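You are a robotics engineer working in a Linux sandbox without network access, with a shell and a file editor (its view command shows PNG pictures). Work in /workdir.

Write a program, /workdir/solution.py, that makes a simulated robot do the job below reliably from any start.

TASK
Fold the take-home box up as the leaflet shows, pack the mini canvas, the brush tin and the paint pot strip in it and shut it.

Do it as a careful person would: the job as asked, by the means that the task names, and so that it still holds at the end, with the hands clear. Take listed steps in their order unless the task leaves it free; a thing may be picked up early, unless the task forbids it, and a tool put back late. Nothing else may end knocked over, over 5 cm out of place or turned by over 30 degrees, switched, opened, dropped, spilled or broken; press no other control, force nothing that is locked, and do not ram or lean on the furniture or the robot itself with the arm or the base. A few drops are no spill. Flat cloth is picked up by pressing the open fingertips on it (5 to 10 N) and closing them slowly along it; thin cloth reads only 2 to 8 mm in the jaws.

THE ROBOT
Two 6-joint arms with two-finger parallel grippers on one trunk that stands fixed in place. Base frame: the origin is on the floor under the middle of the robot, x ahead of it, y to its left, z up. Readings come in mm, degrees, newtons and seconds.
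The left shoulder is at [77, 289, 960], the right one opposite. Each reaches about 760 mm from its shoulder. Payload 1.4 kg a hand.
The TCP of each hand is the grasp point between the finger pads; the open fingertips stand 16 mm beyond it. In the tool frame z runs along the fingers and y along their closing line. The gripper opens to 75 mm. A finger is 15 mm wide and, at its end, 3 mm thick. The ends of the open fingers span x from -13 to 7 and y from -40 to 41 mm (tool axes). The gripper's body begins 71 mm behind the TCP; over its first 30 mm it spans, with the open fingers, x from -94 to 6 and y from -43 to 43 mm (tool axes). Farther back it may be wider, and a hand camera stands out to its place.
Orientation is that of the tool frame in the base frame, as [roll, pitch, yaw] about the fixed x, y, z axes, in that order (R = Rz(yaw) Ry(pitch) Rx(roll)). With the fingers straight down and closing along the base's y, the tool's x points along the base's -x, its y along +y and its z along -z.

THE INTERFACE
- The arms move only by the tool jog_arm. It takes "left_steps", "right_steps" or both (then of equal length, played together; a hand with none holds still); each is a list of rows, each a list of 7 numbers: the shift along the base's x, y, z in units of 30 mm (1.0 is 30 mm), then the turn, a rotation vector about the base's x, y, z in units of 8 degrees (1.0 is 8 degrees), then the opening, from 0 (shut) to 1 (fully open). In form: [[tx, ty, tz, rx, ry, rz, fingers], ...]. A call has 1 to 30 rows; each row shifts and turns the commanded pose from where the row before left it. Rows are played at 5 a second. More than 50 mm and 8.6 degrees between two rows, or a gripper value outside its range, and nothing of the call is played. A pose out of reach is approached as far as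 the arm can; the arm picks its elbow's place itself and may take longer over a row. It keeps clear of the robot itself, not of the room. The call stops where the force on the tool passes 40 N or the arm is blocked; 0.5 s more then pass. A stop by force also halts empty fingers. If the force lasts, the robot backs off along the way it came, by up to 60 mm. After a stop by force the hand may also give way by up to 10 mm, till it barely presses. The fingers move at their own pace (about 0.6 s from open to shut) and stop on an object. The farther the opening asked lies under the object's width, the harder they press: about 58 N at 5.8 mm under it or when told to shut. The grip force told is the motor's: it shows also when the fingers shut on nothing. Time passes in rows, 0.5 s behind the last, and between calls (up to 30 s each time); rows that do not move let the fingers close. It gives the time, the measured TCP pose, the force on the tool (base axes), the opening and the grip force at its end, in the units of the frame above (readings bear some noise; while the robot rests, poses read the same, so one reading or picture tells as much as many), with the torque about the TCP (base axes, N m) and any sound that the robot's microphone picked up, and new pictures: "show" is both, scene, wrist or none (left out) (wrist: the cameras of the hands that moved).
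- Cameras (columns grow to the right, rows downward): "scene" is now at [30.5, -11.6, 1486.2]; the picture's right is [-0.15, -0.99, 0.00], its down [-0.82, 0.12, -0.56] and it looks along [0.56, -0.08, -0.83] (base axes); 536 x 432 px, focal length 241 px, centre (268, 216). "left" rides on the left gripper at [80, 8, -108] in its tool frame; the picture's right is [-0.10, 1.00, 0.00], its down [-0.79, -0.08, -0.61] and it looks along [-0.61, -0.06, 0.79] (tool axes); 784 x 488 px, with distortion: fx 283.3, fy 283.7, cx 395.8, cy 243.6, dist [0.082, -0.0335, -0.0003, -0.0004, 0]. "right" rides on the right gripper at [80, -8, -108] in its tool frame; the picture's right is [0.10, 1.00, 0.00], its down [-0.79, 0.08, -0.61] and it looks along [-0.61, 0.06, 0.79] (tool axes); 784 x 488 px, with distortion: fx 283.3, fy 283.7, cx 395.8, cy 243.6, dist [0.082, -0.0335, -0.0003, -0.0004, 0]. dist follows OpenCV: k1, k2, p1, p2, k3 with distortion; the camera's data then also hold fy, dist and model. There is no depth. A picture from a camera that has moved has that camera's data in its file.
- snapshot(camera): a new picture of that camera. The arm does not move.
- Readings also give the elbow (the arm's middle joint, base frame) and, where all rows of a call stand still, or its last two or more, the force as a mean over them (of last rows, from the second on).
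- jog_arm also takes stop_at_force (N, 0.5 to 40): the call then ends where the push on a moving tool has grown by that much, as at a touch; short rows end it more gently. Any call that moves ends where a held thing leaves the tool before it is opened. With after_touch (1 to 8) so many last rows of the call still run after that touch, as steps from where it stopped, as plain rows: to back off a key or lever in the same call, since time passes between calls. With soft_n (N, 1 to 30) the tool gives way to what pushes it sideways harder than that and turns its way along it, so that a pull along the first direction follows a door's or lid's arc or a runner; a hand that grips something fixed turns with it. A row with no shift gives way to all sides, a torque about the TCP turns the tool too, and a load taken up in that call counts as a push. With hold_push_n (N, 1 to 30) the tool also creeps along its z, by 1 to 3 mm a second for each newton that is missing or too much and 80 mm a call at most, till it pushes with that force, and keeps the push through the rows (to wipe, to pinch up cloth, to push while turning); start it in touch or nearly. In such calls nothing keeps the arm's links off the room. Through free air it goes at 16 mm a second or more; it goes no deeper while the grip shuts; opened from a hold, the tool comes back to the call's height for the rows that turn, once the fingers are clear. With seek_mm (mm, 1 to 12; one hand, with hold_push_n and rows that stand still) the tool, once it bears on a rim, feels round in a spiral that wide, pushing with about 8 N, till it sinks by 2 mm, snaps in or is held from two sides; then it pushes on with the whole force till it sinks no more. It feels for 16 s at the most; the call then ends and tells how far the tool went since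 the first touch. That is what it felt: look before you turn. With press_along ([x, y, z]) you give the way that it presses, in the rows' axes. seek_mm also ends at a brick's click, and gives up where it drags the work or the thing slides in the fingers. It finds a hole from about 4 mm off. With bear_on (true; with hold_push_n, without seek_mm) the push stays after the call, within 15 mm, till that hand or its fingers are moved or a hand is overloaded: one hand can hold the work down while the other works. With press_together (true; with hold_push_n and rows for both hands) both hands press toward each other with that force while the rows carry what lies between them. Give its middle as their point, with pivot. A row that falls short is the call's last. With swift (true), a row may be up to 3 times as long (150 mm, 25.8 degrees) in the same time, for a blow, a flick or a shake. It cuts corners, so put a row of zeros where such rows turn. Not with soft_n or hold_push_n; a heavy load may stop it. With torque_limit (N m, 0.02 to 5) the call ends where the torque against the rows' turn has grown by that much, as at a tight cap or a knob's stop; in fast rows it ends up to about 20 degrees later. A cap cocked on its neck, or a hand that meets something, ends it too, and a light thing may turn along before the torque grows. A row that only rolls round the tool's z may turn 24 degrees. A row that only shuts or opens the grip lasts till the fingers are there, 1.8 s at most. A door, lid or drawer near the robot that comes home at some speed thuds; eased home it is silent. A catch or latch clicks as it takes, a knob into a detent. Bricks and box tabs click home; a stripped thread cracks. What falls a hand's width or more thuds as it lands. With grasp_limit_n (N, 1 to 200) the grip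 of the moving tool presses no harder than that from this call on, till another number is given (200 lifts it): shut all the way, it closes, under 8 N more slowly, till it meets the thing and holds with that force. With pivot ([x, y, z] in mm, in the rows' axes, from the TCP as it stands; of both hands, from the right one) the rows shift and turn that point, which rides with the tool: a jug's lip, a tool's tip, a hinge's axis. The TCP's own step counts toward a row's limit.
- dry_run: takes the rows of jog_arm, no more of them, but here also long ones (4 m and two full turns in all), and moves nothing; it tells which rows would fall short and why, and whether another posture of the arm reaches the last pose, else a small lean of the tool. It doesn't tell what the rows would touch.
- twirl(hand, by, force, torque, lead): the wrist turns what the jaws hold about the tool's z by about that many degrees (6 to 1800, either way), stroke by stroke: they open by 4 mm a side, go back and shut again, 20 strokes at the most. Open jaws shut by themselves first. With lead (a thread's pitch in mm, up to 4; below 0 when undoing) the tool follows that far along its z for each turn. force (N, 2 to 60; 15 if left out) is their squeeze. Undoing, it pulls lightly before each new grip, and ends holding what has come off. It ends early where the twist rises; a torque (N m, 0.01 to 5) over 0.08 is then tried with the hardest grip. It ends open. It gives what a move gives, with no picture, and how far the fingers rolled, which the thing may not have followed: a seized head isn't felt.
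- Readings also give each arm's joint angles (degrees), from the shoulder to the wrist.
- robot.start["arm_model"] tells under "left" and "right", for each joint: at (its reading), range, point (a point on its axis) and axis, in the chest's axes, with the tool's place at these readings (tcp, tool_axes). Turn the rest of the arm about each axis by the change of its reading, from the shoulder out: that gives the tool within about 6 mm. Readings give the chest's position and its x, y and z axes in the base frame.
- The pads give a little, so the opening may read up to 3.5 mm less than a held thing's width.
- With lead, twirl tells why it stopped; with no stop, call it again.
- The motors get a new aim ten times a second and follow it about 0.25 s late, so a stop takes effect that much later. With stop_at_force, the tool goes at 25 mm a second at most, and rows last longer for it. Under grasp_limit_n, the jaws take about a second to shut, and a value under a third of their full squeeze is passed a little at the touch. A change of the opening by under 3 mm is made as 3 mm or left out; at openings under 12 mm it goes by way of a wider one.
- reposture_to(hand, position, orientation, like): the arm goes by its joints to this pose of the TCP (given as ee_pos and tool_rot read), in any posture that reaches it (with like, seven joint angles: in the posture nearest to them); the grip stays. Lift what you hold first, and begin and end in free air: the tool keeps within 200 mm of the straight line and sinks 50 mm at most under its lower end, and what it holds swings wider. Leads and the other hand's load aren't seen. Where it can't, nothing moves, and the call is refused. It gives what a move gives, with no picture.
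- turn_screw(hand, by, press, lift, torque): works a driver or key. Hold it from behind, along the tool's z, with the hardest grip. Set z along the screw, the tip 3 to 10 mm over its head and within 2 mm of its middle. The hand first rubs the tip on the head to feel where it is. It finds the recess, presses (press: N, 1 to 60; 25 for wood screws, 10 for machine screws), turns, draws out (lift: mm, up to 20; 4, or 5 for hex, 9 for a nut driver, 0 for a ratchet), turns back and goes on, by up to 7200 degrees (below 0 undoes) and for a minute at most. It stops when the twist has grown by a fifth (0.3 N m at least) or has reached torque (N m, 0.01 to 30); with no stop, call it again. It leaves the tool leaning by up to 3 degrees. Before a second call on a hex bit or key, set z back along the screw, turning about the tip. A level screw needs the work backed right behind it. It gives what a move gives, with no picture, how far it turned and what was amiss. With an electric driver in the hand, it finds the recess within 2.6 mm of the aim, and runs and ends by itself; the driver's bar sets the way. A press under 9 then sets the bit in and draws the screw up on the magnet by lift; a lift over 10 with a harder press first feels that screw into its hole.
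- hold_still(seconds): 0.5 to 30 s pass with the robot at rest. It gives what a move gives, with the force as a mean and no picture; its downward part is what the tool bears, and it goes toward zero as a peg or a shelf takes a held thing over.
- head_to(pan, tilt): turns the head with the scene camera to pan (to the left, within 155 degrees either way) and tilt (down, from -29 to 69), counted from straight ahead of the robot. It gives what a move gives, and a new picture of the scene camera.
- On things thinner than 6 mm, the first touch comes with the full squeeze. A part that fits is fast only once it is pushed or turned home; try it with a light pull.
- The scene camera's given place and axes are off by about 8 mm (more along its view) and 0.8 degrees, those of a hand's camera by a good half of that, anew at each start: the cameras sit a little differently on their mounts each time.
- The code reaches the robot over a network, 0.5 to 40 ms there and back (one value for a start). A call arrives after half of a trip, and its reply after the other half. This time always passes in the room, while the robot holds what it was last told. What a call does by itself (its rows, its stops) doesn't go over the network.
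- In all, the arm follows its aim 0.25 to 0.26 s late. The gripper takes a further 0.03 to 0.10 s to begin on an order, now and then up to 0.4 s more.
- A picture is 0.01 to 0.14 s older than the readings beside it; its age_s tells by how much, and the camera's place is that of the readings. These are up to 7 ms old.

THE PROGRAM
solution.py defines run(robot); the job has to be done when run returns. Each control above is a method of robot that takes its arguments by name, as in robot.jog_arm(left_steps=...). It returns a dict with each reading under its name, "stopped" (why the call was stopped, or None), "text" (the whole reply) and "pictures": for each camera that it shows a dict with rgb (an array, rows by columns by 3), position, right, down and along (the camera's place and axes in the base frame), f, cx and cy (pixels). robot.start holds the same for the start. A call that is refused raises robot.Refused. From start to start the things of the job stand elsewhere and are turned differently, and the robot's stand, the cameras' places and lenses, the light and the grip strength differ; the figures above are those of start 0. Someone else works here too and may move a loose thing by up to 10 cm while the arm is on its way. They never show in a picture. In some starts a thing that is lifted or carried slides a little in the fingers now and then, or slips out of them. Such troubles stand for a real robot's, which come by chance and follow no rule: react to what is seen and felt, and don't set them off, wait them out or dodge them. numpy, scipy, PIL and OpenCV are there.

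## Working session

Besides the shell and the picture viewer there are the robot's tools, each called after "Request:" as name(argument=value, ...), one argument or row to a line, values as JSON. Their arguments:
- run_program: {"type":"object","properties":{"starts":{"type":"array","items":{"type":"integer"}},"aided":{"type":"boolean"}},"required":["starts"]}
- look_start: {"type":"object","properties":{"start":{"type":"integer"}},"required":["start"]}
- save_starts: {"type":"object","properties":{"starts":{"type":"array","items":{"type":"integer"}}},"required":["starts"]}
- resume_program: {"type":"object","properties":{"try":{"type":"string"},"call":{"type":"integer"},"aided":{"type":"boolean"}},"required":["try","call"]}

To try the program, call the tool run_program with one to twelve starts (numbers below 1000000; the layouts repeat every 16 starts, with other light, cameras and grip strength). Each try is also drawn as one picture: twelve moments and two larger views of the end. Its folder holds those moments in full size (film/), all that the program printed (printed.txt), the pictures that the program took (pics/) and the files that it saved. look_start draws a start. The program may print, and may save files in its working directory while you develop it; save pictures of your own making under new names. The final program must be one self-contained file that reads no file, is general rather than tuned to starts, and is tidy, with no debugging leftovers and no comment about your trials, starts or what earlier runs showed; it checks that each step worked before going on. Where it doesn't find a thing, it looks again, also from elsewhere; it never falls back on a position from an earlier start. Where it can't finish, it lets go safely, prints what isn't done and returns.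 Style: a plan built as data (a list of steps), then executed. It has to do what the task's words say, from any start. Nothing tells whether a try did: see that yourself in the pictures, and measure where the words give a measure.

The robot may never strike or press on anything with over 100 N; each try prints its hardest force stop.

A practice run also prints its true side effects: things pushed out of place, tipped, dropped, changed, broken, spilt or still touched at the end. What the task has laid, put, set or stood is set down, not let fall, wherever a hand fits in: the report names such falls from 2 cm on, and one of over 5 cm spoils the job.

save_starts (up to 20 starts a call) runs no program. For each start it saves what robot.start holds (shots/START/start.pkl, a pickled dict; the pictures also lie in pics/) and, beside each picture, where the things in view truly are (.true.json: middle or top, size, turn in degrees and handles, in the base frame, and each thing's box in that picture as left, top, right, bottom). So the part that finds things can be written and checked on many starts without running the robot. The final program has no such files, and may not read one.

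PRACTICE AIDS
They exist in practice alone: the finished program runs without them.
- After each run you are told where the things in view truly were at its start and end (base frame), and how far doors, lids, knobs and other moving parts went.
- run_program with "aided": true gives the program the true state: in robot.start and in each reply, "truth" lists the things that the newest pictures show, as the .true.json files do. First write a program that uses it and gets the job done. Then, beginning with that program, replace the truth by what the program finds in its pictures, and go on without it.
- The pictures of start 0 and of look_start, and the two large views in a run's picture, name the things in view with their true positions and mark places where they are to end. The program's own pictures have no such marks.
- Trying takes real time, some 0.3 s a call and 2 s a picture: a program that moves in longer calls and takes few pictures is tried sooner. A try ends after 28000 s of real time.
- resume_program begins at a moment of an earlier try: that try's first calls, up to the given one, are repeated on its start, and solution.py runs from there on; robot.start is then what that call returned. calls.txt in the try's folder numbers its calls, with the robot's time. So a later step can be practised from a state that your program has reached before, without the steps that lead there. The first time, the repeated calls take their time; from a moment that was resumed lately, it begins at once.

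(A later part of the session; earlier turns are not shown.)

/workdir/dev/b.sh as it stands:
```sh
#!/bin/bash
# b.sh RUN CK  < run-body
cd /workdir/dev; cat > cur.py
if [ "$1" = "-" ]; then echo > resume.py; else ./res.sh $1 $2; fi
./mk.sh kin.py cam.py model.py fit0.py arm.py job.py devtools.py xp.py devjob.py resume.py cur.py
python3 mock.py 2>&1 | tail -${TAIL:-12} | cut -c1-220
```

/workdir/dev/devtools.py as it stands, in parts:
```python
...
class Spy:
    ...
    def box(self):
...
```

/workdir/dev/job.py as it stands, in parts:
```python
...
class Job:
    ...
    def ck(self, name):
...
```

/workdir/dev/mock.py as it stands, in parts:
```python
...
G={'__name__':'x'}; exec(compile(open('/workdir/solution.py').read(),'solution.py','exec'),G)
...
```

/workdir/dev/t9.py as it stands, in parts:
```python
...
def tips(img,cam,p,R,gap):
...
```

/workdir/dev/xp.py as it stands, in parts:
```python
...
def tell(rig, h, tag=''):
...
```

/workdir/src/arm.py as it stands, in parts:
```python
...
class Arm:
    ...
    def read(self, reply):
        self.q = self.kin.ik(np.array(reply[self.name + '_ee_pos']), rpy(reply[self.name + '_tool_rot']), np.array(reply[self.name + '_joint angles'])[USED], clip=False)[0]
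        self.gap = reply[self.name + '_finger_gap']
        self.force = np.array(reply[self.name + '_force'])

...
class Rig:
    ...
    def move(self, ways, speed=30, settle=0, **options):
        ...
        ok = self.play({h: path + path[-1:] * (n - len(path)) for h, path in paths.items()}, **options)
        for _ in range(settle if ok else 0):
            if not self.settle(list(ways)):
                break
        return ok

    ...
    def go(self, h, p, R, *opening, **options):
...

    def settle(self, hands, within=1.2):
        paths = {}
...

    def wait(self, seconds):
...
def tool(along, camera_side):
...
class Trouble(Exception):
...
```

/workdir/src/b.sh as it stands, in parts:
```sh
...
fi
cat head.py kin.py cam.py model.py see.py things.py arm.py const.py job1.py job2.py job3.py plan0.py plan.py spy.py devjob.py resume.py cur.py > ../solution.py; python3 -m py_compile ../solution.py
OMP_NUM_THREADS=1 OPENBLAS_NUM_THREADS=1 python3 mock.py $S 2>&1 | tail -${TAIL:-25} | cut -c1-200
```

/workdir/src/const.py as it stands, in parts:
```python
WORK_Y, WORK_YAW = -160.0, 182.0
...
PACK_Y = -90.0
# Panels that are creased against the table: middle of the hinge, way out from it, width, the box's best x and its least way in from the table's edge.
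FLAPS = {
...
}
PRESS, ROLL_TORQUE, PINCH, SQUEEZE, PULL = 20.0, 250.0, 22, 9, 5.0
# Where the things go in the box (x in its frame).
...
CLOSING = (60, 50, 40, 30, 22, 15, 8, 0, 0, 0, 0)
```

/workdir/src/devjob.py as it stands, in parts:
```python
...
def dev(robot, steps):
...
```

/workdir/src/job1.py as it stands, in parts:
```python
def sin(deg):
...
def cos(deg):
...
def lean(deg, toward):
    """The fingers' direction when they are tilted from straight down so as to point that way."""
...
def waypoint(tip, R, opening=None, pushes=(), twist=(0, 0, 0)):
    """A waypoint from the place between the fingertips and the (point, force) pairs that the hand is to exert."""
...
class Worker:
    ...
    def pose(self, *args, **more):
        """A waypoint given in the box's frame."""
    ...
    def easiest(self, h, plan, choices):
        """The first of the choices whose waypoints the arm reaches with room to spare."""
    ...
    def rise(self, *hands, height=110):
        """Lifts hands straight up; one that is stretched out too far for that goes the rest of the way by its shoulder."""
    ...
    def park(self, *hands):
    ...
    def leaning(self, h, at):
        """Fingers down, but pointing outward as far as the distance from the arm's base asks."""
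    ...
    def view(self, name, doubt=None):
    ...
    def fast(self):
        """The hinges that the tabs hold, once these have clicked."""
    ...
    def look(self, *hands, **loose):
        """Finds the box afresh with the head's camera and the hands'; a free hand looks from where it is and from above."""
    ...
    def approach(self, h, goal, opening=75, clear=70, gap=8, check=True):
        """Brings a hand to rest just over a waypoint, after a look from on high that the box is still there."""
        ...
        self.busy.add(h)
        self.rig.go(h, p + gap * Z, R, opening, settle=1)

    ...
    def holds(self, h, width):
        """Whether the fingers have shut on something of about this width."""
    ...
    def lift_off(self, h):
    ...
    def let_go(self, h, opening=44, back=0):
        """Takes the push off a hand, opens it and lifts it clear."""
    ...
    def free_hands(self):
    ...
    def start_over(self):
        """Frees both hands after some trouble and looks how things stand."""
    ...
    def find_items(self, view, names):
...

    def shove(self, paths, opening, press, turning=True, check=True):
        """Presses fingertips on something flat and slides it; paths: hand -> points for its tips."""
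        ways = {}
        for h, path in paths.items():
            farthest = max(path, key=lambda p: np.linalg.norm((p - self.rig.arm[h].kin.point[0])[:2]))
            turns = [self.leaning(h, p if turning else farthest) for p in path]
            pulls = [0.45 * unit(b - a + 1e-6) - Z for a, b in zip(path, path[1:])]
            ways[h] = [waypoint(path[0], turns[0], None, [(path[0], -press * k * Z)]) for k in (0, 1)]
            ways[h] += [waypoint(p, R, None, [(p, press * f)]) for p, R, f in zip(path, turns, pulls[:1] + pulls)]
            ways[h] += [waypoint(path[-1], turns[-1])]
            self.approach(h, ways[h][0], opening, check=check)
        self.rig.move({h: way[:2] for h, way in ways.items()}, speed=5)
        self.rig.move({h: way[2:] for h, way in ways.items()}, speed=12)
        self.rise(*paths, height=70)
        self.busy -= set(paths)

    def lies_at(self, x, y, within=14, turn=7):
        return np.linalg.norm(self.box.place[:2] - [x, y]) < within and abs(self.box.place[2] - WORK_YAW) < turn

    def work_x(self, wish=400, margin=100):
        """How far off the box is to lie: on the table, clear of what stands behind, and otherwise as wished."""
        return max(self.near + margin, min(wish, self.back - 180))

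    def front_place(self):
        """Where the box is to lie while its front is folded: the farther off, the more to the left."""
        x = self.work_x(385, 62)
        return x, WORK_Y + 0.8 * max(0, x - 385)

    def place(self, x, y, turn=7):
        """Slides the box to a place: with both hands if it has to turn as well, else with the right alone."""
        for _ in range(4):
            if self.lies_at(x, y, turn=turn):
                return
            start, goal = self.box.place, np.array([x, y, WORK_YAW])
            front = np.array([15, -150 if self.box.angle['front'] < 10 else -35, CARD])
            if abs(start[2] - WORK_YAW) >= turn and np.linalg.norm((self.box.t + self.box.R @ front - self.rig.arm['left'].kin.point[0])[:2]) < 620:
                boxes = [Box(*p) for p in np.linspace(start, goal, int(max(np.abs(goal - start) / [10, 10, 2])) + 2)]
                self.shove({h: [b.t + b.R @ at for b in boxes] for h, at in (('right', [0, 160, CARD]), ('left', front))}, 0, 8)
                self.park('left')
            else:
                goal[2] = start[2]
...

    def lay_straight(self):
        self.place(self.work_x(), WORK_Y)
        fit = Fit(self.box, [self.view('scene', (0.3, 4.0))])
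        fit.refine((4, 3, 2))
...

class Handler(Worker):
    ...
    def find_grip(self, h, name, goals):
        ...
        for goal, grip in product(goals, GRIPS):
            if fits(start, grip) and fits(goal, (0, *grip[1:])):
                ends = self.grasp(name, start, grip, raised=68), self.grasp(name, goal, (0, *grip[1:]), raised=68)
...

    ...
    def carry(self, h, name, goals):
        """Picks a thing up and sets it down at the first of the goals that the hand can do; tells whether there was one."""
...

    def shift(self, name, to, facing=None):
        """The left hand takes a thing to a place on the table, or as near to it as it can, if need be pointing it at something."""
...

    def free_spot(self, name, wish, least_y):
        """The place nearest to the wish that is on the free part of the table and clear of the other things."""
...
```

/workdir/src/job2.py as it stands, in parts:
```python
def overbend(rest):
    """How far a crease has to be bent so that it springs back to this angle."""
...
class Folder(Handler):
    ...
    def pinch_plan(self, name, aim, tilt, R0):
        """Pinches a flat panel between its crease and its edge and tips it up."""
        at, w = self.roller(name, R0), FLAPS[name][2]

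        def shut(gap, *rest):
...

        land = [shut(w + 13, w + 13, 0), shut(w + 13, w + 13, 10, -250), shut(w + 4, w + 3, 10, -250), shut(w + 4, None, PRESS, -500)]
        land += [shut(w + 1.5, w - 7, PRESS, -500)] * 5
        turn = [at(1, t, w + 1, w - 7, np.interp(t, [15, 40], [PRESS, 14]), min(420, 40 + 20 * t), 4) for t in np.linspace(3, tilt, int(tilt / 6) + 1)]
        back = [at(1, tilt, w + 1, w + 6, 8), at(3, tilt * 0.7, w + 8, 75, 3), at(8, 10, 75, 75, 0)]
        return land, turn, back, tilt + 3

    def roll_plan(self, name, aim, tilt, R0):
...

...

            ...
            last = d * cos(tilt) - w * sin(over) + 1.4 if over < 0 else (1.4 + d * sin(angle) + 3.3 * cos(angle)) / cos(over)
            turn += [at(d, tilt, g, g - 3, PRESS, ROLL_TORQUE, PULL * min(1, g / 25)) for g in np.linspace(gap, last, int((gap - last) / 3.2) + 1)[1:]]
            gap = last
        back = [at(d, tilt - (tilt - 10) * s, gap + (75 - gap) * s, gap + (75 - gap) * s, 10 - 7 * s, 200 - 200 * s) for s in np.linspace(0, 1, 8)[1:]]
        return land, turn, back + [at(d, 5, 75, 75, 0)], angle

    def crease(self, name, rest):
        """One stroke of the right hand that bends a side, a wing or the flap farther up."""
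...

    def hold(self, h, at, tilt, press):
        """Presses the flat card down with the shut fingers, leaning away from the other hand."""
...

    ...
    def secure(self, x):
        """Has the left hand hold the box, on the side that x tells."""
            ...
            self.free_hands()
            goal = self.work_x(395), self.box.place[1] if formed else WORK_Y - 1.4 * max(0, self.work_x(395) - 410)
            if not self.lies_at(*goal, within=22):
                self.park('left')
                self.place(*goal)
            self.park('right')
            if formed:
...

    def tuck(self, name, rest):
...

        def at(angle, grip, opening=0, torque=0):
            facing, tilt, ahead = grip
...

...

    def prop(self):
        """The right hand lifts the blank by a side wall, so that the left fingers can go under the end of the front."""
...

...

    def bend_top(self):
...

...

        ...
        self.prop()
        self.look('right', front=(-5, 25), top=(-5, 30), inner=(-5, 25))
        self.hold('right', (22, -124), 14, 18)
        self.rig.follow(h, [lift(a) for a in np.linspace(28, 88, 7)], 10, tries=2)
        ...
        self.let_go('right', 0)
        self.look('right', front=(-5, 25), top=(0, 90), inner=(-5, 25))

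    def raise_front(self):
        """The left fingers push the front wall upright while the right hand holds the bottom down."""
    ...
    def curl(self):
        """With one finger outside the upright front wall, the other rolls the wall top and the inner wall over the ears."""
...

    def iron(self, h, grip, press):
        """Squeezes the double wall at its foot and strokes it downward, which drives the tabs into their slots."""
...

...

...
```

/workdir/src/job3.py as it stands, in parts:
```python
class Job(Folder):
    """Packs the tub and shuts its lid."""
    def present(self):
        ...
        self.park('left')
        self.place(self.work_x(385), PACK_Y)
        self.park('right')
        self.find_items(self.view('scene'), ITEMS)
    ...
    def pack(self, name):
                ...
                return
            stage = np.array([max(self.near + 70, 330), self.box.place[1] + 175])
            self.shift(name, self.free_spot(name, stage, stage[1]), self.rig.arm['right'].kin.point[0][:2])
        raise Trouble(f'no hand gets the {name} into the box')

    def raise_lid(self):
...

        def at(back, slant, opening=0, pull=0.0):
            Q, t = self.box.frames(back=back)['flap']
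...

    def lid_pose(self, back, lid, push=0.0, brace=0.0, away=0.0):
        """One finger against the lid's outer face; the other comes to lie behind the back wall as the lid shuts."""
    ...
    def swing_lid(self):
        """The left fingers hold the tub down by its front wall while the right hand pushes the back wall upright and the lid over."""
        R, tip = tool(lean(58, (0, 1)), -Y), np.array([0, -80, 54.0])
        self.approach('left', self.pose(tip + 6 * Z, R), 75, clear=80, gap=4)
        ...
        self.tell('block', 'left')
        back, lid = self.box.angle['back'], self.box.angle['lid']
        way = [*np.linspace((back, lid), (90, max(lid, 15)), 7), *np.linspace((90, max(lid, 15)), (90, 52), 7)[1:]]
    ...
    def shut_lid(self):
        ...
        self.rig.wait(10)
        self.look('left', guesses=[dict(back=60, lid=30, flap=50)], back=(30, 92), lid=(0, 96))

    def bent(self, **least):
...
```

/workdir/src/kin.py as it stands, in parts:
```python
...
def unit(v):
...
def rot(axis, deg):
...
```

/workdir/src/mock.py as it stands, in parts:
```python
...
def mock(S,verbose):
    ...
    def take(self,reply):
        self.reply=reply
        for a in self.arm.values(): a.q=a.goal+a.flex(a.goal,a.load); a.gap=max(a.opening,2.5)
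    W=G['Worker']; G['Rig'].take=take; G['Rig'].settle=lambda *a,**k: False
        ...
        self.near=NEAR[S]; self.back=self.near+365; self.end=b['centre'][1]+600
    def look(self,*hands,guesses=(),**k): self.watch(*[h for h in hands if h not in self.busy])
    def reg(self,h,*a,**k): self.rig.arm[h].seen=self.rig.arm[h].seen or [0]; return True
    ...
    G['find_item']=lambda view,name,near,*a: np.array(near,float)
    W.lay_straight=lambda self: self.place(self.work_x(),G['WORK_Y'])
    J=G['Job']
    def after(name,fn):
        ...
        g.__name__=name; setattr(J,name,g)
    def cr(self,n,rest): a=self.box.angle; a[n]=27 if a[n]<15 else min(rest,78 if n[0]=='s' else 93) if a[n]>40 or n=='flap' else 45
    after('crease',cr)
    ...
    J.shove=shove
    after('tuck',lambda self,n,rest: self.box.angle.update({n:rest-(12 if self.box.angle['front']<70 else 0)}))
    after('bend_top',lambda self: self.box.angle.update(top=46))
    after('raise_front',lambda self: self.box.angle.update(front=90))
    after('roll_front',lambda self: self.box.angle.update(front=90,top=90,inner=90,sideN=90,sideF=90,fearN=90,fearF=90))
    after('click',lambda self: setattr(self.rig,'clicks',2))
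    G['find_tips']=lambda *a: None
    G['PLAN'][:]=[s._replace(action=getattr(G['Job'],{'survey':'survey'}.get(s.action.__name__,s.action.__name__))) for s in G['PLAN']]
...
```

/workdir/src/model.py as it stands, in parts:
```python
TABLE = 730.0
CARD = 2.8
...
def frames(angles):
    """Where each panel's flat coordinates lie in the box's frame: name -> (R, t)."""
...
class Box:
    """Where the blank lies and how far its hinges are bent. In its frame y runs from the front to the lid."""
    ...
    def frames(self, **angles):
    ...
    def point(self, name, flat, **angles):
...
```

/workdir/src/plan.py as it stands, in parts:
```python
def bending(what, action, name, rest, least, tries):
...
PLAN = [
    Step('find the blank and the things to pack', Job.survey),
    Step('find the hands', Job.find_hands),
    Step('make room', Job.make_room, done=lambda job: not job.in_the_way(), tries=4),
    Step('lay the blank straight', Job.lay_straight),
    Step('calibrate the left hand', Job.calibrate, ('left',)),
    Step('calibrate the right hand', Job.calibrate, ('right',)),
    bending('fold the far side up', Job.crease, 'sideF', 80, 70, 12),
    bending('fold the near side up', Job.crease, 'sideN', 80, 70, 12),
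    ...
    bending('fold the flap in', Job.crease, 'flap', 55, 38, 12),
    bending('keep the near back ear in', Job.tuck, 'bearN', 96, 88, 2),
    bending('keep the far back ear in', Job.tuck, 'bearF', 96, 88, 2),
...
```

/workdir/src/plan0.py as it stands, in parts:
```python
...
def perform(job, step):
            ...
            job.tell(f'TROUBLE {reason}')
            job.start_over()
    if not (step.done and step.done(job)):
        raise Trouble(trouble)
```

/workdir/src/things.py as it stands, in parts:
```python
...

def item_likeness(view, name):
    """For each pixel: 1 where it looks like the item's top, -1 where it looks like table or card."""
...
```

```bash
cd /workdir/src; cp -r /workdir/src /workdir/src_079; python3 - <<'E'
def sub(s,a,b,new):
    i=s.index(a); j=s.index(b,i) if b else len(s)
    return s[:i]+new+s[j:]
def rep(s,a,b):
    assert s.count(a)==1,(a,s.count(a))
    return s.replace(a,b)
s=open('const.py').read()
s=sub(s,"# Panels that are creased","PRESS, ROLL",'''# Panels that are creased against the table: middle of the hinge, way out from it and width.
FLAPS = {
    'sideN': ((86.4, 0), (1, 0), 53.3), 'sideF': ((-86.4, 0), (-1, 0), 53.3),
    'wingN': ((82.5, 215), (1, 0), 43.5), 'wingF': ((-82.5, 215), (-1, 0), 43.5),
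    'flap': ((0, 316), (0, 1), 45.0),
}
# Where the box lies for that, by the way out: its best x, its least x, and how far it keeps in from the table's edge.
STATIONS = {(1, 0): (405, 385, 114), (-1, 0): (378, 335, 66), (0, 1): (388, 362, 74)}
''')
s=rep(s,"PRESS, ROLL_TORQUE, PINCH, SQUEEZE, PULL = 20.0, 250.0, 22, 9, 5.0","PRESS, ROLL_TORQUE, PULL = 20.0, 250.0, 5.0")
open('const.py','w').write(s)

s=open('job1.py').read()
s=rep(s,"self.rig.go(h, p + gap * Z, R, opening, settle=1)","self.rig.go(h, p + gap * Z, R, opening, settle=3)")
s=sub(s,"    def shove(self","    def lay_straight",'''    def shove(self, paths, opening, press, turning=True, check=True):
        """Presses fingertips on something flat and slides it; paths: hand -> points for its tips."""
        ways = {}
        for h, path in paths.items():
            farthest = max(path, key=lambda p: np.linalg.norm((p - self.rig.arm[h].kin.point[0])[:2]))
            turns = [self.leaning(h, p if turning else farthest) for p in path]
            pulls = [0.45 * unit(b - a + 1e-6) - Z for a, b in zip(path, path[1:])]
            ways[h] = [waypoint(path[0], turns[0], None, [(path[0], -press * k * Z)]) for k in (0, 1)]
            ways[h] += [waypoint(p, R, None, [(p, press * f)]) for p, R, f in zip(path, turns, pulls[:1] + pulls)]
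            self.approach(h, ways[h][0], opening, check=check)
        self.rig.move({h: way[:2] for h, way in ways.items()}, speed=5)
        self.rig.move({h: way[2:] for h, way in ways.items()}, speed=12)
        ends = {h: way[-1] for h, way in ways.items()}
        for _ in range(3):
            lags = {h: (paths[h][-1] - self.rig.arm[h].tip()) * [1, 1, 0] for h in paths}
            if max(np.linalg.norm(lag) for lag in lags.values()) < 5:
                break
            self.tell(f'lag {np.round(list(lags.values()))[:, :2].ravel()}')
            ends = {h: (p + np.clip(lags[h], -15, 15), *rest) for h, (p, *rest) in ends.items()}
            self.rig.move({h: [end] * 2 for h, end in ends.items()}, speed=8)
        self.rig.move({h: [waypoint(self.rig.arm[h].tip(), end[1])] for h, end in ends.items()}, speed=12)
        self.rise(*paths, height=70)
        self.busy -= set(paths)

    def lies_at(self, x, y, least, spare=0):
        """Whether the box lies straight, and no farther off than x nor nearer than the least."""
        return least - spare < self.box.place[0] < x + 12 + spare and (np.abs(self.box.place[1:] - [y, WORK_YAW]) < [16 + spare, 7.5 + spare / 3]).all()

    def station(self, best=400, least=380, margin=100):
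        """How far off the box is to lie (on the table, clear of what stands behind, else at the best x), and how near it may."""
        x = max(self.near + margin, min(best, self.back - 180))
        return x, min(x - 11, max(least, self.near + margin - 11))

    def front_place(self):
        """Where the box is to lie while its front is folded: the farther off, the more to the left."""
        x, least = self.station(385, 368, 62)
        return x, WORK_Y + 0.8 * max(0, x - 385), least

    def place(self, x, y, least):
        """Slides the box to a place: with both hands if it has to turn as well, else with the right alone."""
        for _ in range(4):
            if self.lies_at(x, y, least):
                return
            self.free_hands()
            self.park('left')
            start, goal = self.box.place, np.array([x, y, WORK_YAW])
            front = np.array([15, -150 if self.box.angle['front'] < 10 else -35, CARD])
            if abs(start[2] - WORK_YAW) >= 6 and np.linalg.norm((self.box.t + self.box.R @ front - self.rig.arm['left'].kin.point[0])[:2]) < 620:
                boxes = [Box(*p) for p in np.linspace(start, goal, int(max(np.abs(goal - start) / [10, 10, 2])) + 2)]
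                self.shove({h: [b.t + b.R @ at for b in boxes] for h, at in (('right', [0, 160, CARD]), ('left', front))}, 0, 8)
                self.park('left')
            else:
                goal[2] = start[2]
                self.shove({'right': [b.t + b.R @ [0, 20, CARD] for b in (self.box, Box(*goal))]}, 75, 10, turning=False)
            self.box.place = goal
            self.look('right')
        if not self.lies_at(x, y, least, 8):
            raise Trouble('the box does not slide to its place')

''')
s=rep(s,"        self.place(self.work_x(), WORK_Y)\n","        x, least = self.station()\n        self.place(x, WORK_Y, least)\n")
s=sub(s,"    def shift(self",None,'''    def shift(self, name, wish, least_y, facing=None):
        """The left hand takes a thing to a free place near the wished one, if need be pointing it at something."""
        start, base = self.items[name], self.rig.arm['left'].kin.point[0][:2]
        yaw = start[2] if facing is None else np.degrees(np.arctan2(*(wish - facing)[::-1]))
        if not self.carry('left', name, self.free_spots(name, wish, least_y, yaw)):
            top = np.r_[start[:2], TABLE + ITEMS[name][2] + 2]
            self.shove({'left': [top, top + np.r_[80 * unit(base - start[:2]), 0]]}, 0, 6, check=False)
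            self.park('left')
            self.find_items(self.view('scene'), [name])

    def free_spots(self, name, wish, least_y, yaw):
        """Places for a thing on the free part of the table and clear of the other things, the nearest to the wish first."""
        spots = np.mgrid[self.near + 40:self.back - 60:10, least_y:max(self.end - 40, least_y + 90):10].reshape(2, -1).T
        reach = np.linalg.norm(spots - self.rig.arm['left'].kin.point[0][:2], axis=1)
        found = []
        for turn in (0, 25, -25, 50, -50, 90):
            corners = spots[:, None] + outline(name, (0, 0, yaw + turn))
            out = np.maximum([self.near + 22, least_y] - corners, corners - [self.back - 45, self.end - 22]).max((1, 2))
            tight = np.max([30 - apart(corners, outline(other, self.items[other])) for other in set(self.items) - {name}], 0)
            cost = np.linalg.norm(spots - wish, axis=1) + abs(turn) + 2 * np.maximum(0, abs(reach - 350) - 100) + 25 * np.maximum(0, np.maximum(out, tight))
            for _ in range(4):
                k = cost.argmin()
                found += [(cost[k], *spots[k], yaw + turn + flip) for flip in (0, 180)]
                cost[np.linalg.norm(spots - spots[k], axis=1) < 35] = np.inf
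        found.sort()
        return [spot for cost, *spot in found if cost < found[0][0] + 200]

    def in_the_way(self):
        reach = {name: outline(name, place)[:, 1].min() for name, place in self.items.items()}
        return sorted((name for name in reach if reach[name] < self.front_place()[1] + 255), key=lambda name: -self.items[name][1])

    def make_room(self):
        """Takes the things that lie where the front is to be folded farther to the left."""
        for name in self.in_the_way():
            self.shift(name, self.items[name][:2], self.front_place()[1] + 268)
''')
s=rep(s,"fits(goal, (0, *grip[1:]))","fits(tuple(goal), (0, *grip[1:]))")
open('job1.py','w').write(s)

s=open('things.py').read()
s=rep(s,"def item_likeness(",'''def outline(name, place):
    """The corners of a thing that lies at (x, y, yaw)."""
    return footprint(name) @ rot(Z, place[2])[:2, :2].T + place[:2]

def apart(many, one):
    """How far each of many like rectangles lies from another one."""
    axes = np.array([unit(r[i] - r[i + 1]) * s for r in (many[0], one) for i in (0, 1) for s in (1, -1)]).T
    return ((many @ axes).min(1) - (one @ axes).max(0)).max(1)

def item_likeness(''')
open('things.py','w').write(s)

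s=open('job2.py').read()
s=rep(s,"""        land += [shut(w + 1.5, w - 7, PRESS, -500)] * 5
        turn = [at(1, t, w + 1, w - 7, np.interp(t, [15, 40], [PRESS, 14]), min(420, 40 + 20 * t), 4) for t in np.linspace(3, tilt, int(tilt / 6) + 1)]
        back = [at(1, tilt, w + 1, w + 6, 8), at(3, tilt * 0.7, w + 8, 75, 3), at(8, 10, 75, 75, 0)]
        return land, turn, back, tilt + 3
""","""        land += [shut(w + 1.5, w - 7, PRESS, -500)] * 5
        turn = [at(1, t, w + 1, w - 7 - 4 * (t > 12), np.interp(t, [15, 40], [PRESS, 14]), min(420, 40 + 20 * t), 3) for t in (3, 7, 11, *np.linspace(17, tilt, int(tilt / 6) - 1))]
        back = [at(1, tilt, w + 1, w + 6, 8), at(3, tilt * 0.7, w + 8, 75, 3), at(8, 10, 75, 75, 0)]
        return [(land, 6, 17), (turn[:3], 20, 11), (turn[3:], 20, 18)], back, tilt + 3
""")
s=rep(s,"        return land, turn, back + [at(d, 5, 75, 75, 0)], angle\n","        return [(land, 6, 9), (turn, 20, 9)], back + [at(d, 5, 75, 75, 0)], angle\n")
s=rep(s,'"""Pinches a flat panel between its crease and its edge and tips it up."""','"""Pinches a flat panel between its crease and its edge and tips it up: stages (waypoints, speed, squeeze), way back, angle."""')
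s=sub(s,"    def crease(self","    def hold(self",'''    def bring(self, name):
        """Lays the box where the right hand can work on a panel."""
        self.free_hands()
        self.park('left')
        x, least = self.station(*STATIONS[FLAPS[name][1]])
        self.place(x, WORK_Y, least)

    def crease(self, name, rest):
        """One stroke of the right hand that bends a side, a wing or the flap farther up."""
        self.bring(name)
        h, out, flat = 'right', [*FLAPS[name][1], 0], self.box.angle[name] < 15
        aim = min(overbend(rest), 137 if name.startswith('side') else 166)
        plan, slants, tilts = (self.pinch_plan, [0], (56, 50, 44, 40, 35)) if flat else (self.roll_plan, [0, 15, -15, 28, -28], (44, 40, 35, 30, 25))
        options = []
        for tilt, slant, side in product(tilts, slants, (1, -1)):
            stages, back, angle = plan(name, aim, tilt, rot(out, slant) @ tool(-Z, side * np.cross(out, Z)))
            slack = self.rig.arm[h].slack([stages[0][0][0], stages[-1][0][-1]])
            options.append((min(angle, aim) - abs(angle - aim) / 9 - tilt / 4 - abs(slant) / 3 + min(slack, 8) - 200 * (slack < 2), stages, back, angle, tilt, slant, side))
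        _, stages, back, *chosen = max(options, key=lambda option: option[0])
        self.tell(f'stroke {name} from {self.box.angle[name]:.0f}: {np.round(chosen)}')
        self.approach(h, stages[0][0][0], stages[0][0][0][2], gap=5)
        went = all(self.rig.move({h: way}, speed=speed, grasp_limit_n=squeeze) for way, speed, squeeze in stages)
        self.tell('top', h)
        self.rig.wait(3.5 if self.rig.arm[h].squeeze > 3 or not flat else 0.5)
        if went and self.rig.move({h: back}, speed=15, grasp_limit_n=200):
            self.lift_off(h)
        else:
            self.let_go(h, self.rig.arm[h].gap + 15, back=40)
        self.look(h, **{name: (0, 110)})

    def turn_panel(self, at, start, aim, rest, torque, opening):
        """The right hand grips a standing panel and bends it; at(angle, opening, torque) gives its waypoints. Tells whether it held."""
        h = 'right'
        self.approach(h, at(start), opening, clear=72, gap=0)
        self.rig.move({h: [at(start, g) for g in CLOSING]}, grasp_limit_n=200)
        self.tell('grip', h)
        went = self.holds(h, CARD) and self.rig.move({h: [at(a, 0, torque * min(1, (a - start) / 21)) for a in np.linspace(start, aim, 20)]}, speed=10, settle=1)
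        if went:
            self.tell('top', h)
            self.rig.wait(3)
            self.rig.move({h: [at(a) for a in np.linspace(aim, rest, 6)]}, speed=15)
        self.let_go(h, 26)
        return went

    def overturn(self, name, rest):
        """Grips the far side from above and turns it inward as far as it goes."""
        def at(facing, angle, opening=0, torque=0):
            Q, t = frames({name: angle})[name]
            tip = Q @ [-112, 10 * facing, CARD / 2] + t
            return self.pose(tip, Q @ tool(X, facing * Y), opening, [(tip, -torque / 120 * Z)], torque * Y)

        self.bring(name)
        start, facing = self.easiest('right', lambda c: [at(c[1], a) for a in (c[0], 110, 137)], list(product((76, 83, 90), (1, -1))))
        self.turn_panel(partial(at, facing), start, 137, max(rest, start), 400, 70)
        self.look('right', **{name: (0, 110)})

''')
s=rep(s,"""            goal = self.work_x(395), self.box.place[1] if formed else WORK_Y - 1.4 * max(0, self.work_x(395) - 410)
            if not self.lies_at(*goal, within=22):
                self.park('left')
                self.place(*goal)
""","""            best, least = self.station(395, 372)
            self.place(best, self.box.place[1] if formed else WORK_Y - 1.4 * max(0, best - 410), least)
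""")
s=sub(s,"        def at(angle, grip, opening=0, torque=0):","    def prop(self",'''        def at(grip, angle, opening=0, torque=0):
            facing, tilt, ahead = grip
            Q, t = frames({side: 89, name: max(angle, ahead)})[name]
            tip = Q @ [sx * 117, sy * (128 + 10 * facing), CARD / 2] + t
            R = Q @ tool([-sx * cos(tilt), sy * sin(tilt), 0], facing * sy * Y)
            return self.pose(tip, R, opening, twist=torque * sx * sy * Z)

        grips = [(facing, tilt, ahead) for tilt in (0, -12, 12) for ahead in (0, 12, 24) for facing in (-1, 1)]
        grip = self.easiest(h, lambda g: [at(g, a) for a in np.linspace(start, aim, 5)], grips)
        went = self.turn_panel(partial(at, grip), start, aim, rest, 170, 70)
        self.box.angle[name] = rest if went else start
        self.look(h, **{name: (rest - 30, rest + 20) if went else (-10, 120)})

''')
s=rep(s,"""        self.look('right', front=(-5, 25), top=(-5, 30), inner=(-5, 25))
""","""        self.look('right', front=(0, 0))
""")
s=rep(s,"""        self.look('right', front=(-5, 25), top=(0, 90), inner=(-5, 25))
""","""        self.box.angle.update(front=0, inner=1)
        self.look('right', top=(0, 90))
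""")
s=sub(s,"    def iron(self",None,'''    def iron(self):
        """Squeezes the double wall at its foot and strokes it downward, which drives the tabs into their slots."""
        h = 'left'

        def at(y, z, opening, press=0):
            tip = np.array([18, y, z])
            return self.pose(tip, tool(-Z, X), opening, [(tip, -press * Z)])

        self.rig.move({h: [at(-83, 20, 22)] * 3}, speed=6, settle=1, grasp_limit_n=30)
        for y, gap in ((-85, 18), (-87, 13), (-88, 0), (-88, 0)):
            self.rig.move({h: [at(y, 20, gap)] * 5})
        self.tell('shut', h, peek=True)
        self.rig.move({h: [at(-88, 20, 0)] * 4}, grasp_limit_n=8)
        self.rig.move({h: [at(-88, 12, 0, press) for press in (8, 14, 20) for _ in range(4)]}, speed=4)
        self.tell('ironed', h)
        self.rig.move({h: [at(-88, 12, 14, 14)] * 4 + [at(-86, 14, 18)] * 3}, speed=4)
        self.tell('eased', h, peek=True)

    def bear_down(self, press):
        """Lays the edges of the open left fingers over the front wall and presses."""
        R, tip = tool(lean(58, (0, 1)), -Y), np.array([0, -77, 53.0])
        self.approach('left', self.pose(tip + 6 * Z, R), 75, clear=80, gap=4)
        self.rig.move({'left': [self.pose(tip, R)] + [self.pose(tip, R, None, [(np.array([0, -85, 56]), -press * Z)])] * 3}, speed=6)
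        self.tell('bear', 'left', peek=True)

    def hooked(self):
        return self.box.angle['front'] > 78 and self.box.angle['top'] + self.box.angle['inner'] > 160

    def close_front(self):
        """Raises the front wall, rolls it over the ears and clicks its tabs home."""
        if self.hooked():
            self.approach('left', self.pose([18, -86, 45], tool(-Z, X)), 34, clear=75, gap=0)
        else:
            self.raise_front()
            self.ck('u')  # DEV
            self.curl()
        for _ in range(2):
            if self.rig.clicks < 2:
                self.iron()
        self.let_go('left', 34)
        self.free_hands()
        self.park('left')
        self.box.angle.update(front=88, top=48, inner=130, sideN=86, sideF=86, fearN=89, fearF=89)
        self.look('right', **{} if self.fast() else dict(front=(0, 98), inner=(0, 135)))
        if self.hooked():
            self.park('right')
            self.bear_down(18)
            self.let_go('left')
''')
open('job2.py','w').write(s)

s=open('job3.py').read()
s=rep(s,"        self.place(self.work_x(385), PACK_Y)\n","        x, least = self.station(385, 370)\n        self.place(x, PACK_Y, least)\n")
s=rep(s,"""            stage = np.array([max(self.near + 70, 330), self.box.place[1] + 175])
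            self.shift(name, self.free_spot(name, stage, stage[1]), self.rig.arm['right'].kin.point[0][:2])
""","""            stage = np.array([max(self.near + 70, 330), self.box.place[1] + 175])
            self.shift(name, stage, stage[1] - 55, self.rig.arm['right'].kin.point[0][:2])
""")
s=sub(s,"        def at(back, slant, opening=0","    def lid_pose(",'''        def at(slant, back, opening=0, pull=0.0, short=0.0):
            Q, t = self.box.frames(back=back)['flap']
            tip = Q @ [0, 342 + short, CARD / 2] + t
            return self.pose(tip, rot(X, -0.08 * back) @ Q @ tool([-sin(slant), -cos(slant), 0], X), opening, [(tip, pull * Q[:, 1])])

        self.secure(1)
        aim, slant = self.easiest(h, lambda c: [at(c[1], a) for a in np.linspace(start, c[0], 5)], list(product((88, 80, 72), (25, 35, 15, 45))))
        self.approach(h, at(slant, start, short=32), 30, clear=66, gap=0)
        self.rig.move({h: [at(slant, start, 30)]}, speed=8, settle=1)
        self.rig.move({h: [at(slant, start, g) for g in CLOSING if g < 30]}, grasp_limit_n=200)
        self.tell('grip', h)
        if self.holds(h, CARD) and self.rig.move({h: [at(slant, a, 0, min(2, a / 10)) for a in np.linspace(start, aim, 14)]}, speed=12, settle=1):
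            self.tell('up', h, peek=True)
            self.rig.wait(3)
            self.rig.move({h: [at(slant, a) for a in np.linspace(aim, 38, 8)]}, speed=15)
            self.box.angle['back'] = 36
        self.let_go(h, 30, back=30)
        self.park(h)
        self.let_go('left')
        self.look('left', back=(0, 60), lid=(-8, 15), flap=(0, 90))

''')
s=sub(s,"        R, tip = tool(lean(58, (0, 1)), -Y), np.array([0, -80, 54.0])","        back, lid = self.box.angle['back']","        self.bear_down(12)\n")
s=rep(s,"self.look('left', guesses=[dict(back=60, lid=30, flap=50)], back=(30, 92), lid=(0, 96))","self.look('left', back=(30, 91), lid=(0, 98))")
open('job3.py','w').write(s)

s=open('arm.py').read()
s=rep(s,"        self.gap = reply[self.name + '_finger_gap']\n","        self.gap, self.squeeze = reply[self.name + '_finger_gap'], reply[self.name + '_finger_force']\n")
s=rep(s,"""        for _ in range(settle if ok else 0):
            if not self.settle(list(ways)):
""","""        for n in range(settle if ok else 0):
            if not self.settle(list(ways), 3.0 if n else 1.2):
""")
s=rep(s,"def settle(self, hands, within=1.2):","def settle(self, hands, within):")
open('arm.py','w').write(s)

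s=open('plan.py').read()
s=sub(s,"    bending('fold the far side up'","    bending('keep the near back",'''    bending('fold the far side up', Job.crease, 'sideF', 80, 50, 12),
    bending('make the far side stand', Job.overturn, 'sideF', 80, 70, 4),
    bending('fold the near side up', Job.crease, 'sideN', 80, 70, 12),
    bending('turn the near back ear in', Job.tuck, 'bearN', 95, 78, 4),
    bending('turn the far back ear in', Job.tuck, 'bearF', 95, 78, 4),
    bending('turn the far front ear in', Job.tuck, 'fearF', 84, 68, 4),
    bending('turn the near front ear in', Job.tuck, 'fearN', 82, 68, 4),
    Step('crease the wall top', Job.bend_top, done=lambda job: job.bent(top=27), tries=4),
    Step('fold the front wall up and roll it over the ears till the tabs click', Job.close_front, done=Job.fast, tries=5),
    bending('fold the flap in', Job.crease, 'flap', 55, 38, 12),
    bending('fold the far wing in', Job.crease, 'wingF', 93, 85, 14),
    bending('fold the near wing in', Job.crease, 'wingN', 93, 85, 14),
''')
open('plan.py','w').write(s)
s=open('plan0.py').read()
s=rep(s,"            job.start_over()\n","            with suppress(Trouble):\n                job.start_over()\n")
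open('plan0.py','w').write(s)

s=open('mock.py').read()
s=rep(s,"    W.lay_straight=lambda self: self.place(self.work_x(),G['WORK_Y'])","    W.lay_straight=lambda self: self.place(self.station()[0],G['WORK_Y'],self.station()[1])")
s=rep(s,"    after('roll_front',lambda self: self.box.angle.update(front=90,top=90,inner=90,sideN=90,sideF=90,fearN=90,fearF=90))\n    after('click',lambda self: setattr(self.rig,'clicks',2))\n","    after('iron',lambda self: setattr(self.rig,'clicks',2))\n    after('overturn',lambda self,n,rest: self.box.angle.update({n:78}))\n")
s=rep(s,"def look(self,*hands,guesses=(),**k): self.watch","def look(self,*hands,**k): self.box.angle.update(self.fast()); self.watch")
s=rep(s,"a[n]=27 if a[n]<15 else min(rest,78 if n[0]=='s' else 93) if a[n]>40 or n=='flap' else 45","a[n]=27 if a[n]<15 else min(rest,62 if n=='sideF' else 78 if n[0]=='s' else 93) if a[n]>40 or n=='flap' else 45")
s=rep(s,"self.box.angle.update({n:rest-(12 if self.box.angle['front']<70 else 0)})","self.box.angle.update({n:rest-(10 if self.box.angle['front']<70 else 0)})")
s=s.replace("a.gap=max(a.opening,2.5)","a.gap=max(a.opening,2.5); a.squeeze=10")
open('mock.py','w').write(s)
E
cat head.py; printf 'from collections import namedtuple\nfrom contextlib import suppress\nfrom copy import deepcopy\nfrom functools import cache, partial\nfrom itertools import product\n' > head.py; head -5 kin.py
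time S="0 1 2 3 4 5 6 7 8 9 10 11 12 13 14 15" FAST=1 TAIL=60 ./b.sh - <<'E'
def run(robot): dev(robot, PLAN)
E
```

```text
from collections import namedtuple
from copy import deepcopy
from functools import cache
from itertools import product
import numpy as np
from scipy.spatial import ConvexHull
from scipy.spatial.transform import Rotation as Rot

def unit(v):
   shoved brush tin
Traceback (most recent call last):
  File "solution.py", line 1916, in dev
    perform(job, step)
    ~~~~~~~^^^^^^^^^^^
  File "solution.py", line 1761, in perform
    raise Trouble(trouble)
x.Trouble: the right hand cannot reach [ 543. -154.  818.] None
FAILED fold the far side up: Trouble(Trouble('the right hand cannot reach [ 543. -154.  818.] None'))
mock 0: sim 164s cpu 7.3s
mock 1: sim 1122s cpu 23.3s
mock 2: sim 1155s cpu 27.0s
mock 3: sim 1087s cpu 18.8s
mock 4: sim 1091s cpu 22.2s
mock 5: sim 1094s cpu 20.5s
mock 6: sim 1031s cpu 21.3s
mock 7: sim 1124s cpu 19.1s
mock 8: sim 1067s cpu 18.0s
mock 9: sim 1098s cpu 23.0s
   tight left 0 -3
mock 10: sim 1054s cpu 20.5s
mock 11: sim 1131s cpu 16.4s
mock 12: sim 1098s cpu 24.8s
mock 13: sim 1091s cpu 21.5s
Traceback (most recent call last):
  File "solution.py", line 1916, in dev
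    perform(job, step)
    ~~~~~~~^^^^^^^^^^^
  File "solution.py", line 1761, in perform
    raise Trouble(trouble)
x.Trouble: the right hand cannot reach [ 539. -154.  818.] [ 21.3  78.4  13.7  90.4  88.8 -70.7]
FAILED fold the far side up: Trouble(Trouble('the right hand cannot reach [ 539. -154.  818.] [ 21.3  78.4  13.7  90.4  88.8 -70.7]'))
mock 14: sim 177s cpu 6.1s
mock 15: sim 1126s cpu 23.9s
real	2m41.814s
user	5m13.950s
sys	0m0.192s
```

```bash
cd /workdir/src; wc -l *.py b.sh; cat b.sh; cat const.py plan0.py plan.py
```

```text
   347 arm.py
    48 cam.py
    23 const.py
     1 cur.py
    72 devjob.py
     5 head.py
   453 job1.py
   289 job2.py
   113 job3.py
    71 kin.py
    18 lk.py
    26 load.py
   108 mock.py
    77 model.py
    30 plan.py
    19 plan0.py
     1 resume.py
   240 see.py
    62 spy.py
    16 t1.py
    19 t2.py
    16 t3.py
    76 things.py
    16 b.sh
  2146 total
#!/bin/bash
# b.sh "RUN:start:CK ..."|-  < run-body ; S="layouts for the mock"
cd /workdir/src; cat > cur.py
if [ "$1" = "-" ]; then echo > resume.py; else python3 - $1 <<'P'
import sys,glob,base64,zlib,pickle
out=[]
for spec in sys.argv[1:]:
    r=spec.split(':'); d=glob.glob(f'/workdir/runs/{int(r[0]):03d}_start{r[1]}')[0]
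    b=open(f'{d}/ck_{r[2]}.pkl','rb').read()
    out.append(base64.b64encode(zlib.compress(b)).decode())
    print(d.split('/')[-1],'call',pickle.loads(b)['n'])
open('resume.py','w').write('RESUME = %r\n'%out)
P
fi
cat head.py kin.py cam.py model.py see.py things.py arm.py const.py job1.py job2.py job3.py plan0.py plan.py spy.py devjob.py resume.py cur.py > ../solution.py; python3 -m py_compile ../solution.py
OMP_NUM_THREADS=1 OPENBLAS_NUM_THREADS=1 python3 mock.py $S 2>&1 | tail -${TAIL:-25} | cut -c1-200
WORK_Y, WORK_YAW = -160.0, 182.0
# Where the hands look at the flat blank from: place in its frame, outward tilt, roll.
SIGHTINGS = {
    'right': [((20, 100, 100), 10, 0), ((60, 0, 90), 25, 70), ((20, 30, 90), 15, -70), ((60, 160, 90), -10, 0)],
    'left': [((30, -20, 110), 0, -30), ((20, -70, 100), 15, -90), ((60, -70, 90), 5, 30), ((70, -130, 90), 0, -30)],
}

PACK_Y = -90.0
# Panels that are creased against the table: middle of the hinge, way out from it and width.
FLAPS = {
    'sideN': ((86.4, 0), (1, 0), 53.3), 'sideF': ((-86.4, 0), (-1, 0), 53.3),
    'wingN': ((82.5, 215), (1, 0), 43.5), 'wingF': ((-82.5, 215), (-1, 0), 43.5),
    'flap': ((0, 316), (0, 1), 45.0),
}
# Where the box lies for that, by the way out: its best x, its least x, and how far it keeps in from the table's edge.
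STATIONS = {(1, 0): (405, 385, 114), (-1, 0): (378, 335, 66), (0, 1): (388, 362, 74)}
PRESS, ROLL_TORQUE, PULL = 20.0, 250.0, 5.0
# Where the things go in the box (x in its frame).
SLOTS = {'brush tin': 13.0, 'mini canvas': -39.0, 'paint pot strip': 53.0}
# Ways to grip a thing, the plainest first: askew to it, pitched along it, rolled, the hand's way round.
GRIPS = sorted(product((0, 15, -15, 30, -30, 45, -45), (0, 8, -8, 15, -15, 22, -22, 30, -30, 37, -37), (0, 8, -8), (0, 180)),
               key=lambda g: 0.7 * abs(g[0]) + abs(g[1]) + 2 * abs(g[2]))
CLOSING = (60, 50, 40, 30, 22, 15, 8, 0, 0, 0, 0)
Step = namedtuple('Step', 'what action args done tries', defaults=((), None, 3))

def perform(job, step):
    """Tries a step until its check passes."""
    trouble = 'it did not come out right'
    for _ in range(step.tries):
        if step.done and step.done(job):
            return
        try:
            step.action(job, *step.args)
            if not step.done:
                return
        except Trouble as reason:
            trouble = reason
            job.tell(f'TROUBLE {reason}')
            with suppress(Trouble):
                job.start_over()
    if not (step.done and step.done(job)):
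        raise Trouble(trouble)

def bending(what, action, name, rest, least, tries):
    return Step(what, action, (name, rest), lambda job: job.bent(**{name: least}), tries)

PLAN = [
    Step('find the blank and the things to pack', Job.survey),
    Step('find the hands', Job.find_hands),
    Step('make room', Job.make_room, done=lambda job: not job.in_the_way(), tries=4),
    Step('lay the blank straight', Job.lay_straight),
    Step('calibrate the left hand', Job.calibrate, ('left',)),
    Step('calibrate the right hand', Job.calibrate, ('right',)),
    bending('fold the far side up', Job.crease, 'sideF', 80, 50, 12),
    bending('make the far side stand', Job.overturn, 'sideF', 80, 70, 4),
    bending('fold the near side up', Job.crease, 'sideN', 80, 70, 12),
    bending('turn the near back ear in', Job.tuck, 'bearN', 95, 78, 4),
    bending('turn the far back ear in', Job.tuck, 'bearF', 95, 78, 4),
    bending('turn the far front ear in', Job.tuck, 'fearF', 84, 68, 4),
    bending('turn the near front ear in', Job.tuck, 'fearN', 82, 68, 4),
    Step('crease the wall top', Job.bend_top, done=lambda job: job.bent(top=27), tries=4),
    Step('fold the front wall up and roll it over the ears till the tabs click', Job.close_front, done=Job.fast, tries=5),
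    bending('fold the flap in', Job.crease, 'flap', 55, 38, 12),
    bending('fold the far wing in', Job.crease, 'wingF', 93, 85, 14),
    bending('fold the near wing in', Job.crease, 'wingN', 93, 85, 14),
    bending('keep the near back ear in', Job.tuck, 'bearN', 96, 88, 2),
    bending('keep the far back ear in', Job.tuck, 'bearF', 96, 88, 2),
    Step('bring the tub within reach of both hands', Job.present),
    *(Step(f'pack the {name}', Job.pack, (name,), lambda job, name=name: job.packed(name), 5) for name in SLOTS),
    Step('fold the back wall up', Job.raise_lid, done=lambda job: job.bent(back=18)),
    Step('shut the lid', Job.shut_lid, done=lambda job: job.box.angle['back'] + job.box.angle['lid'] > 174, tries=4),
]
```

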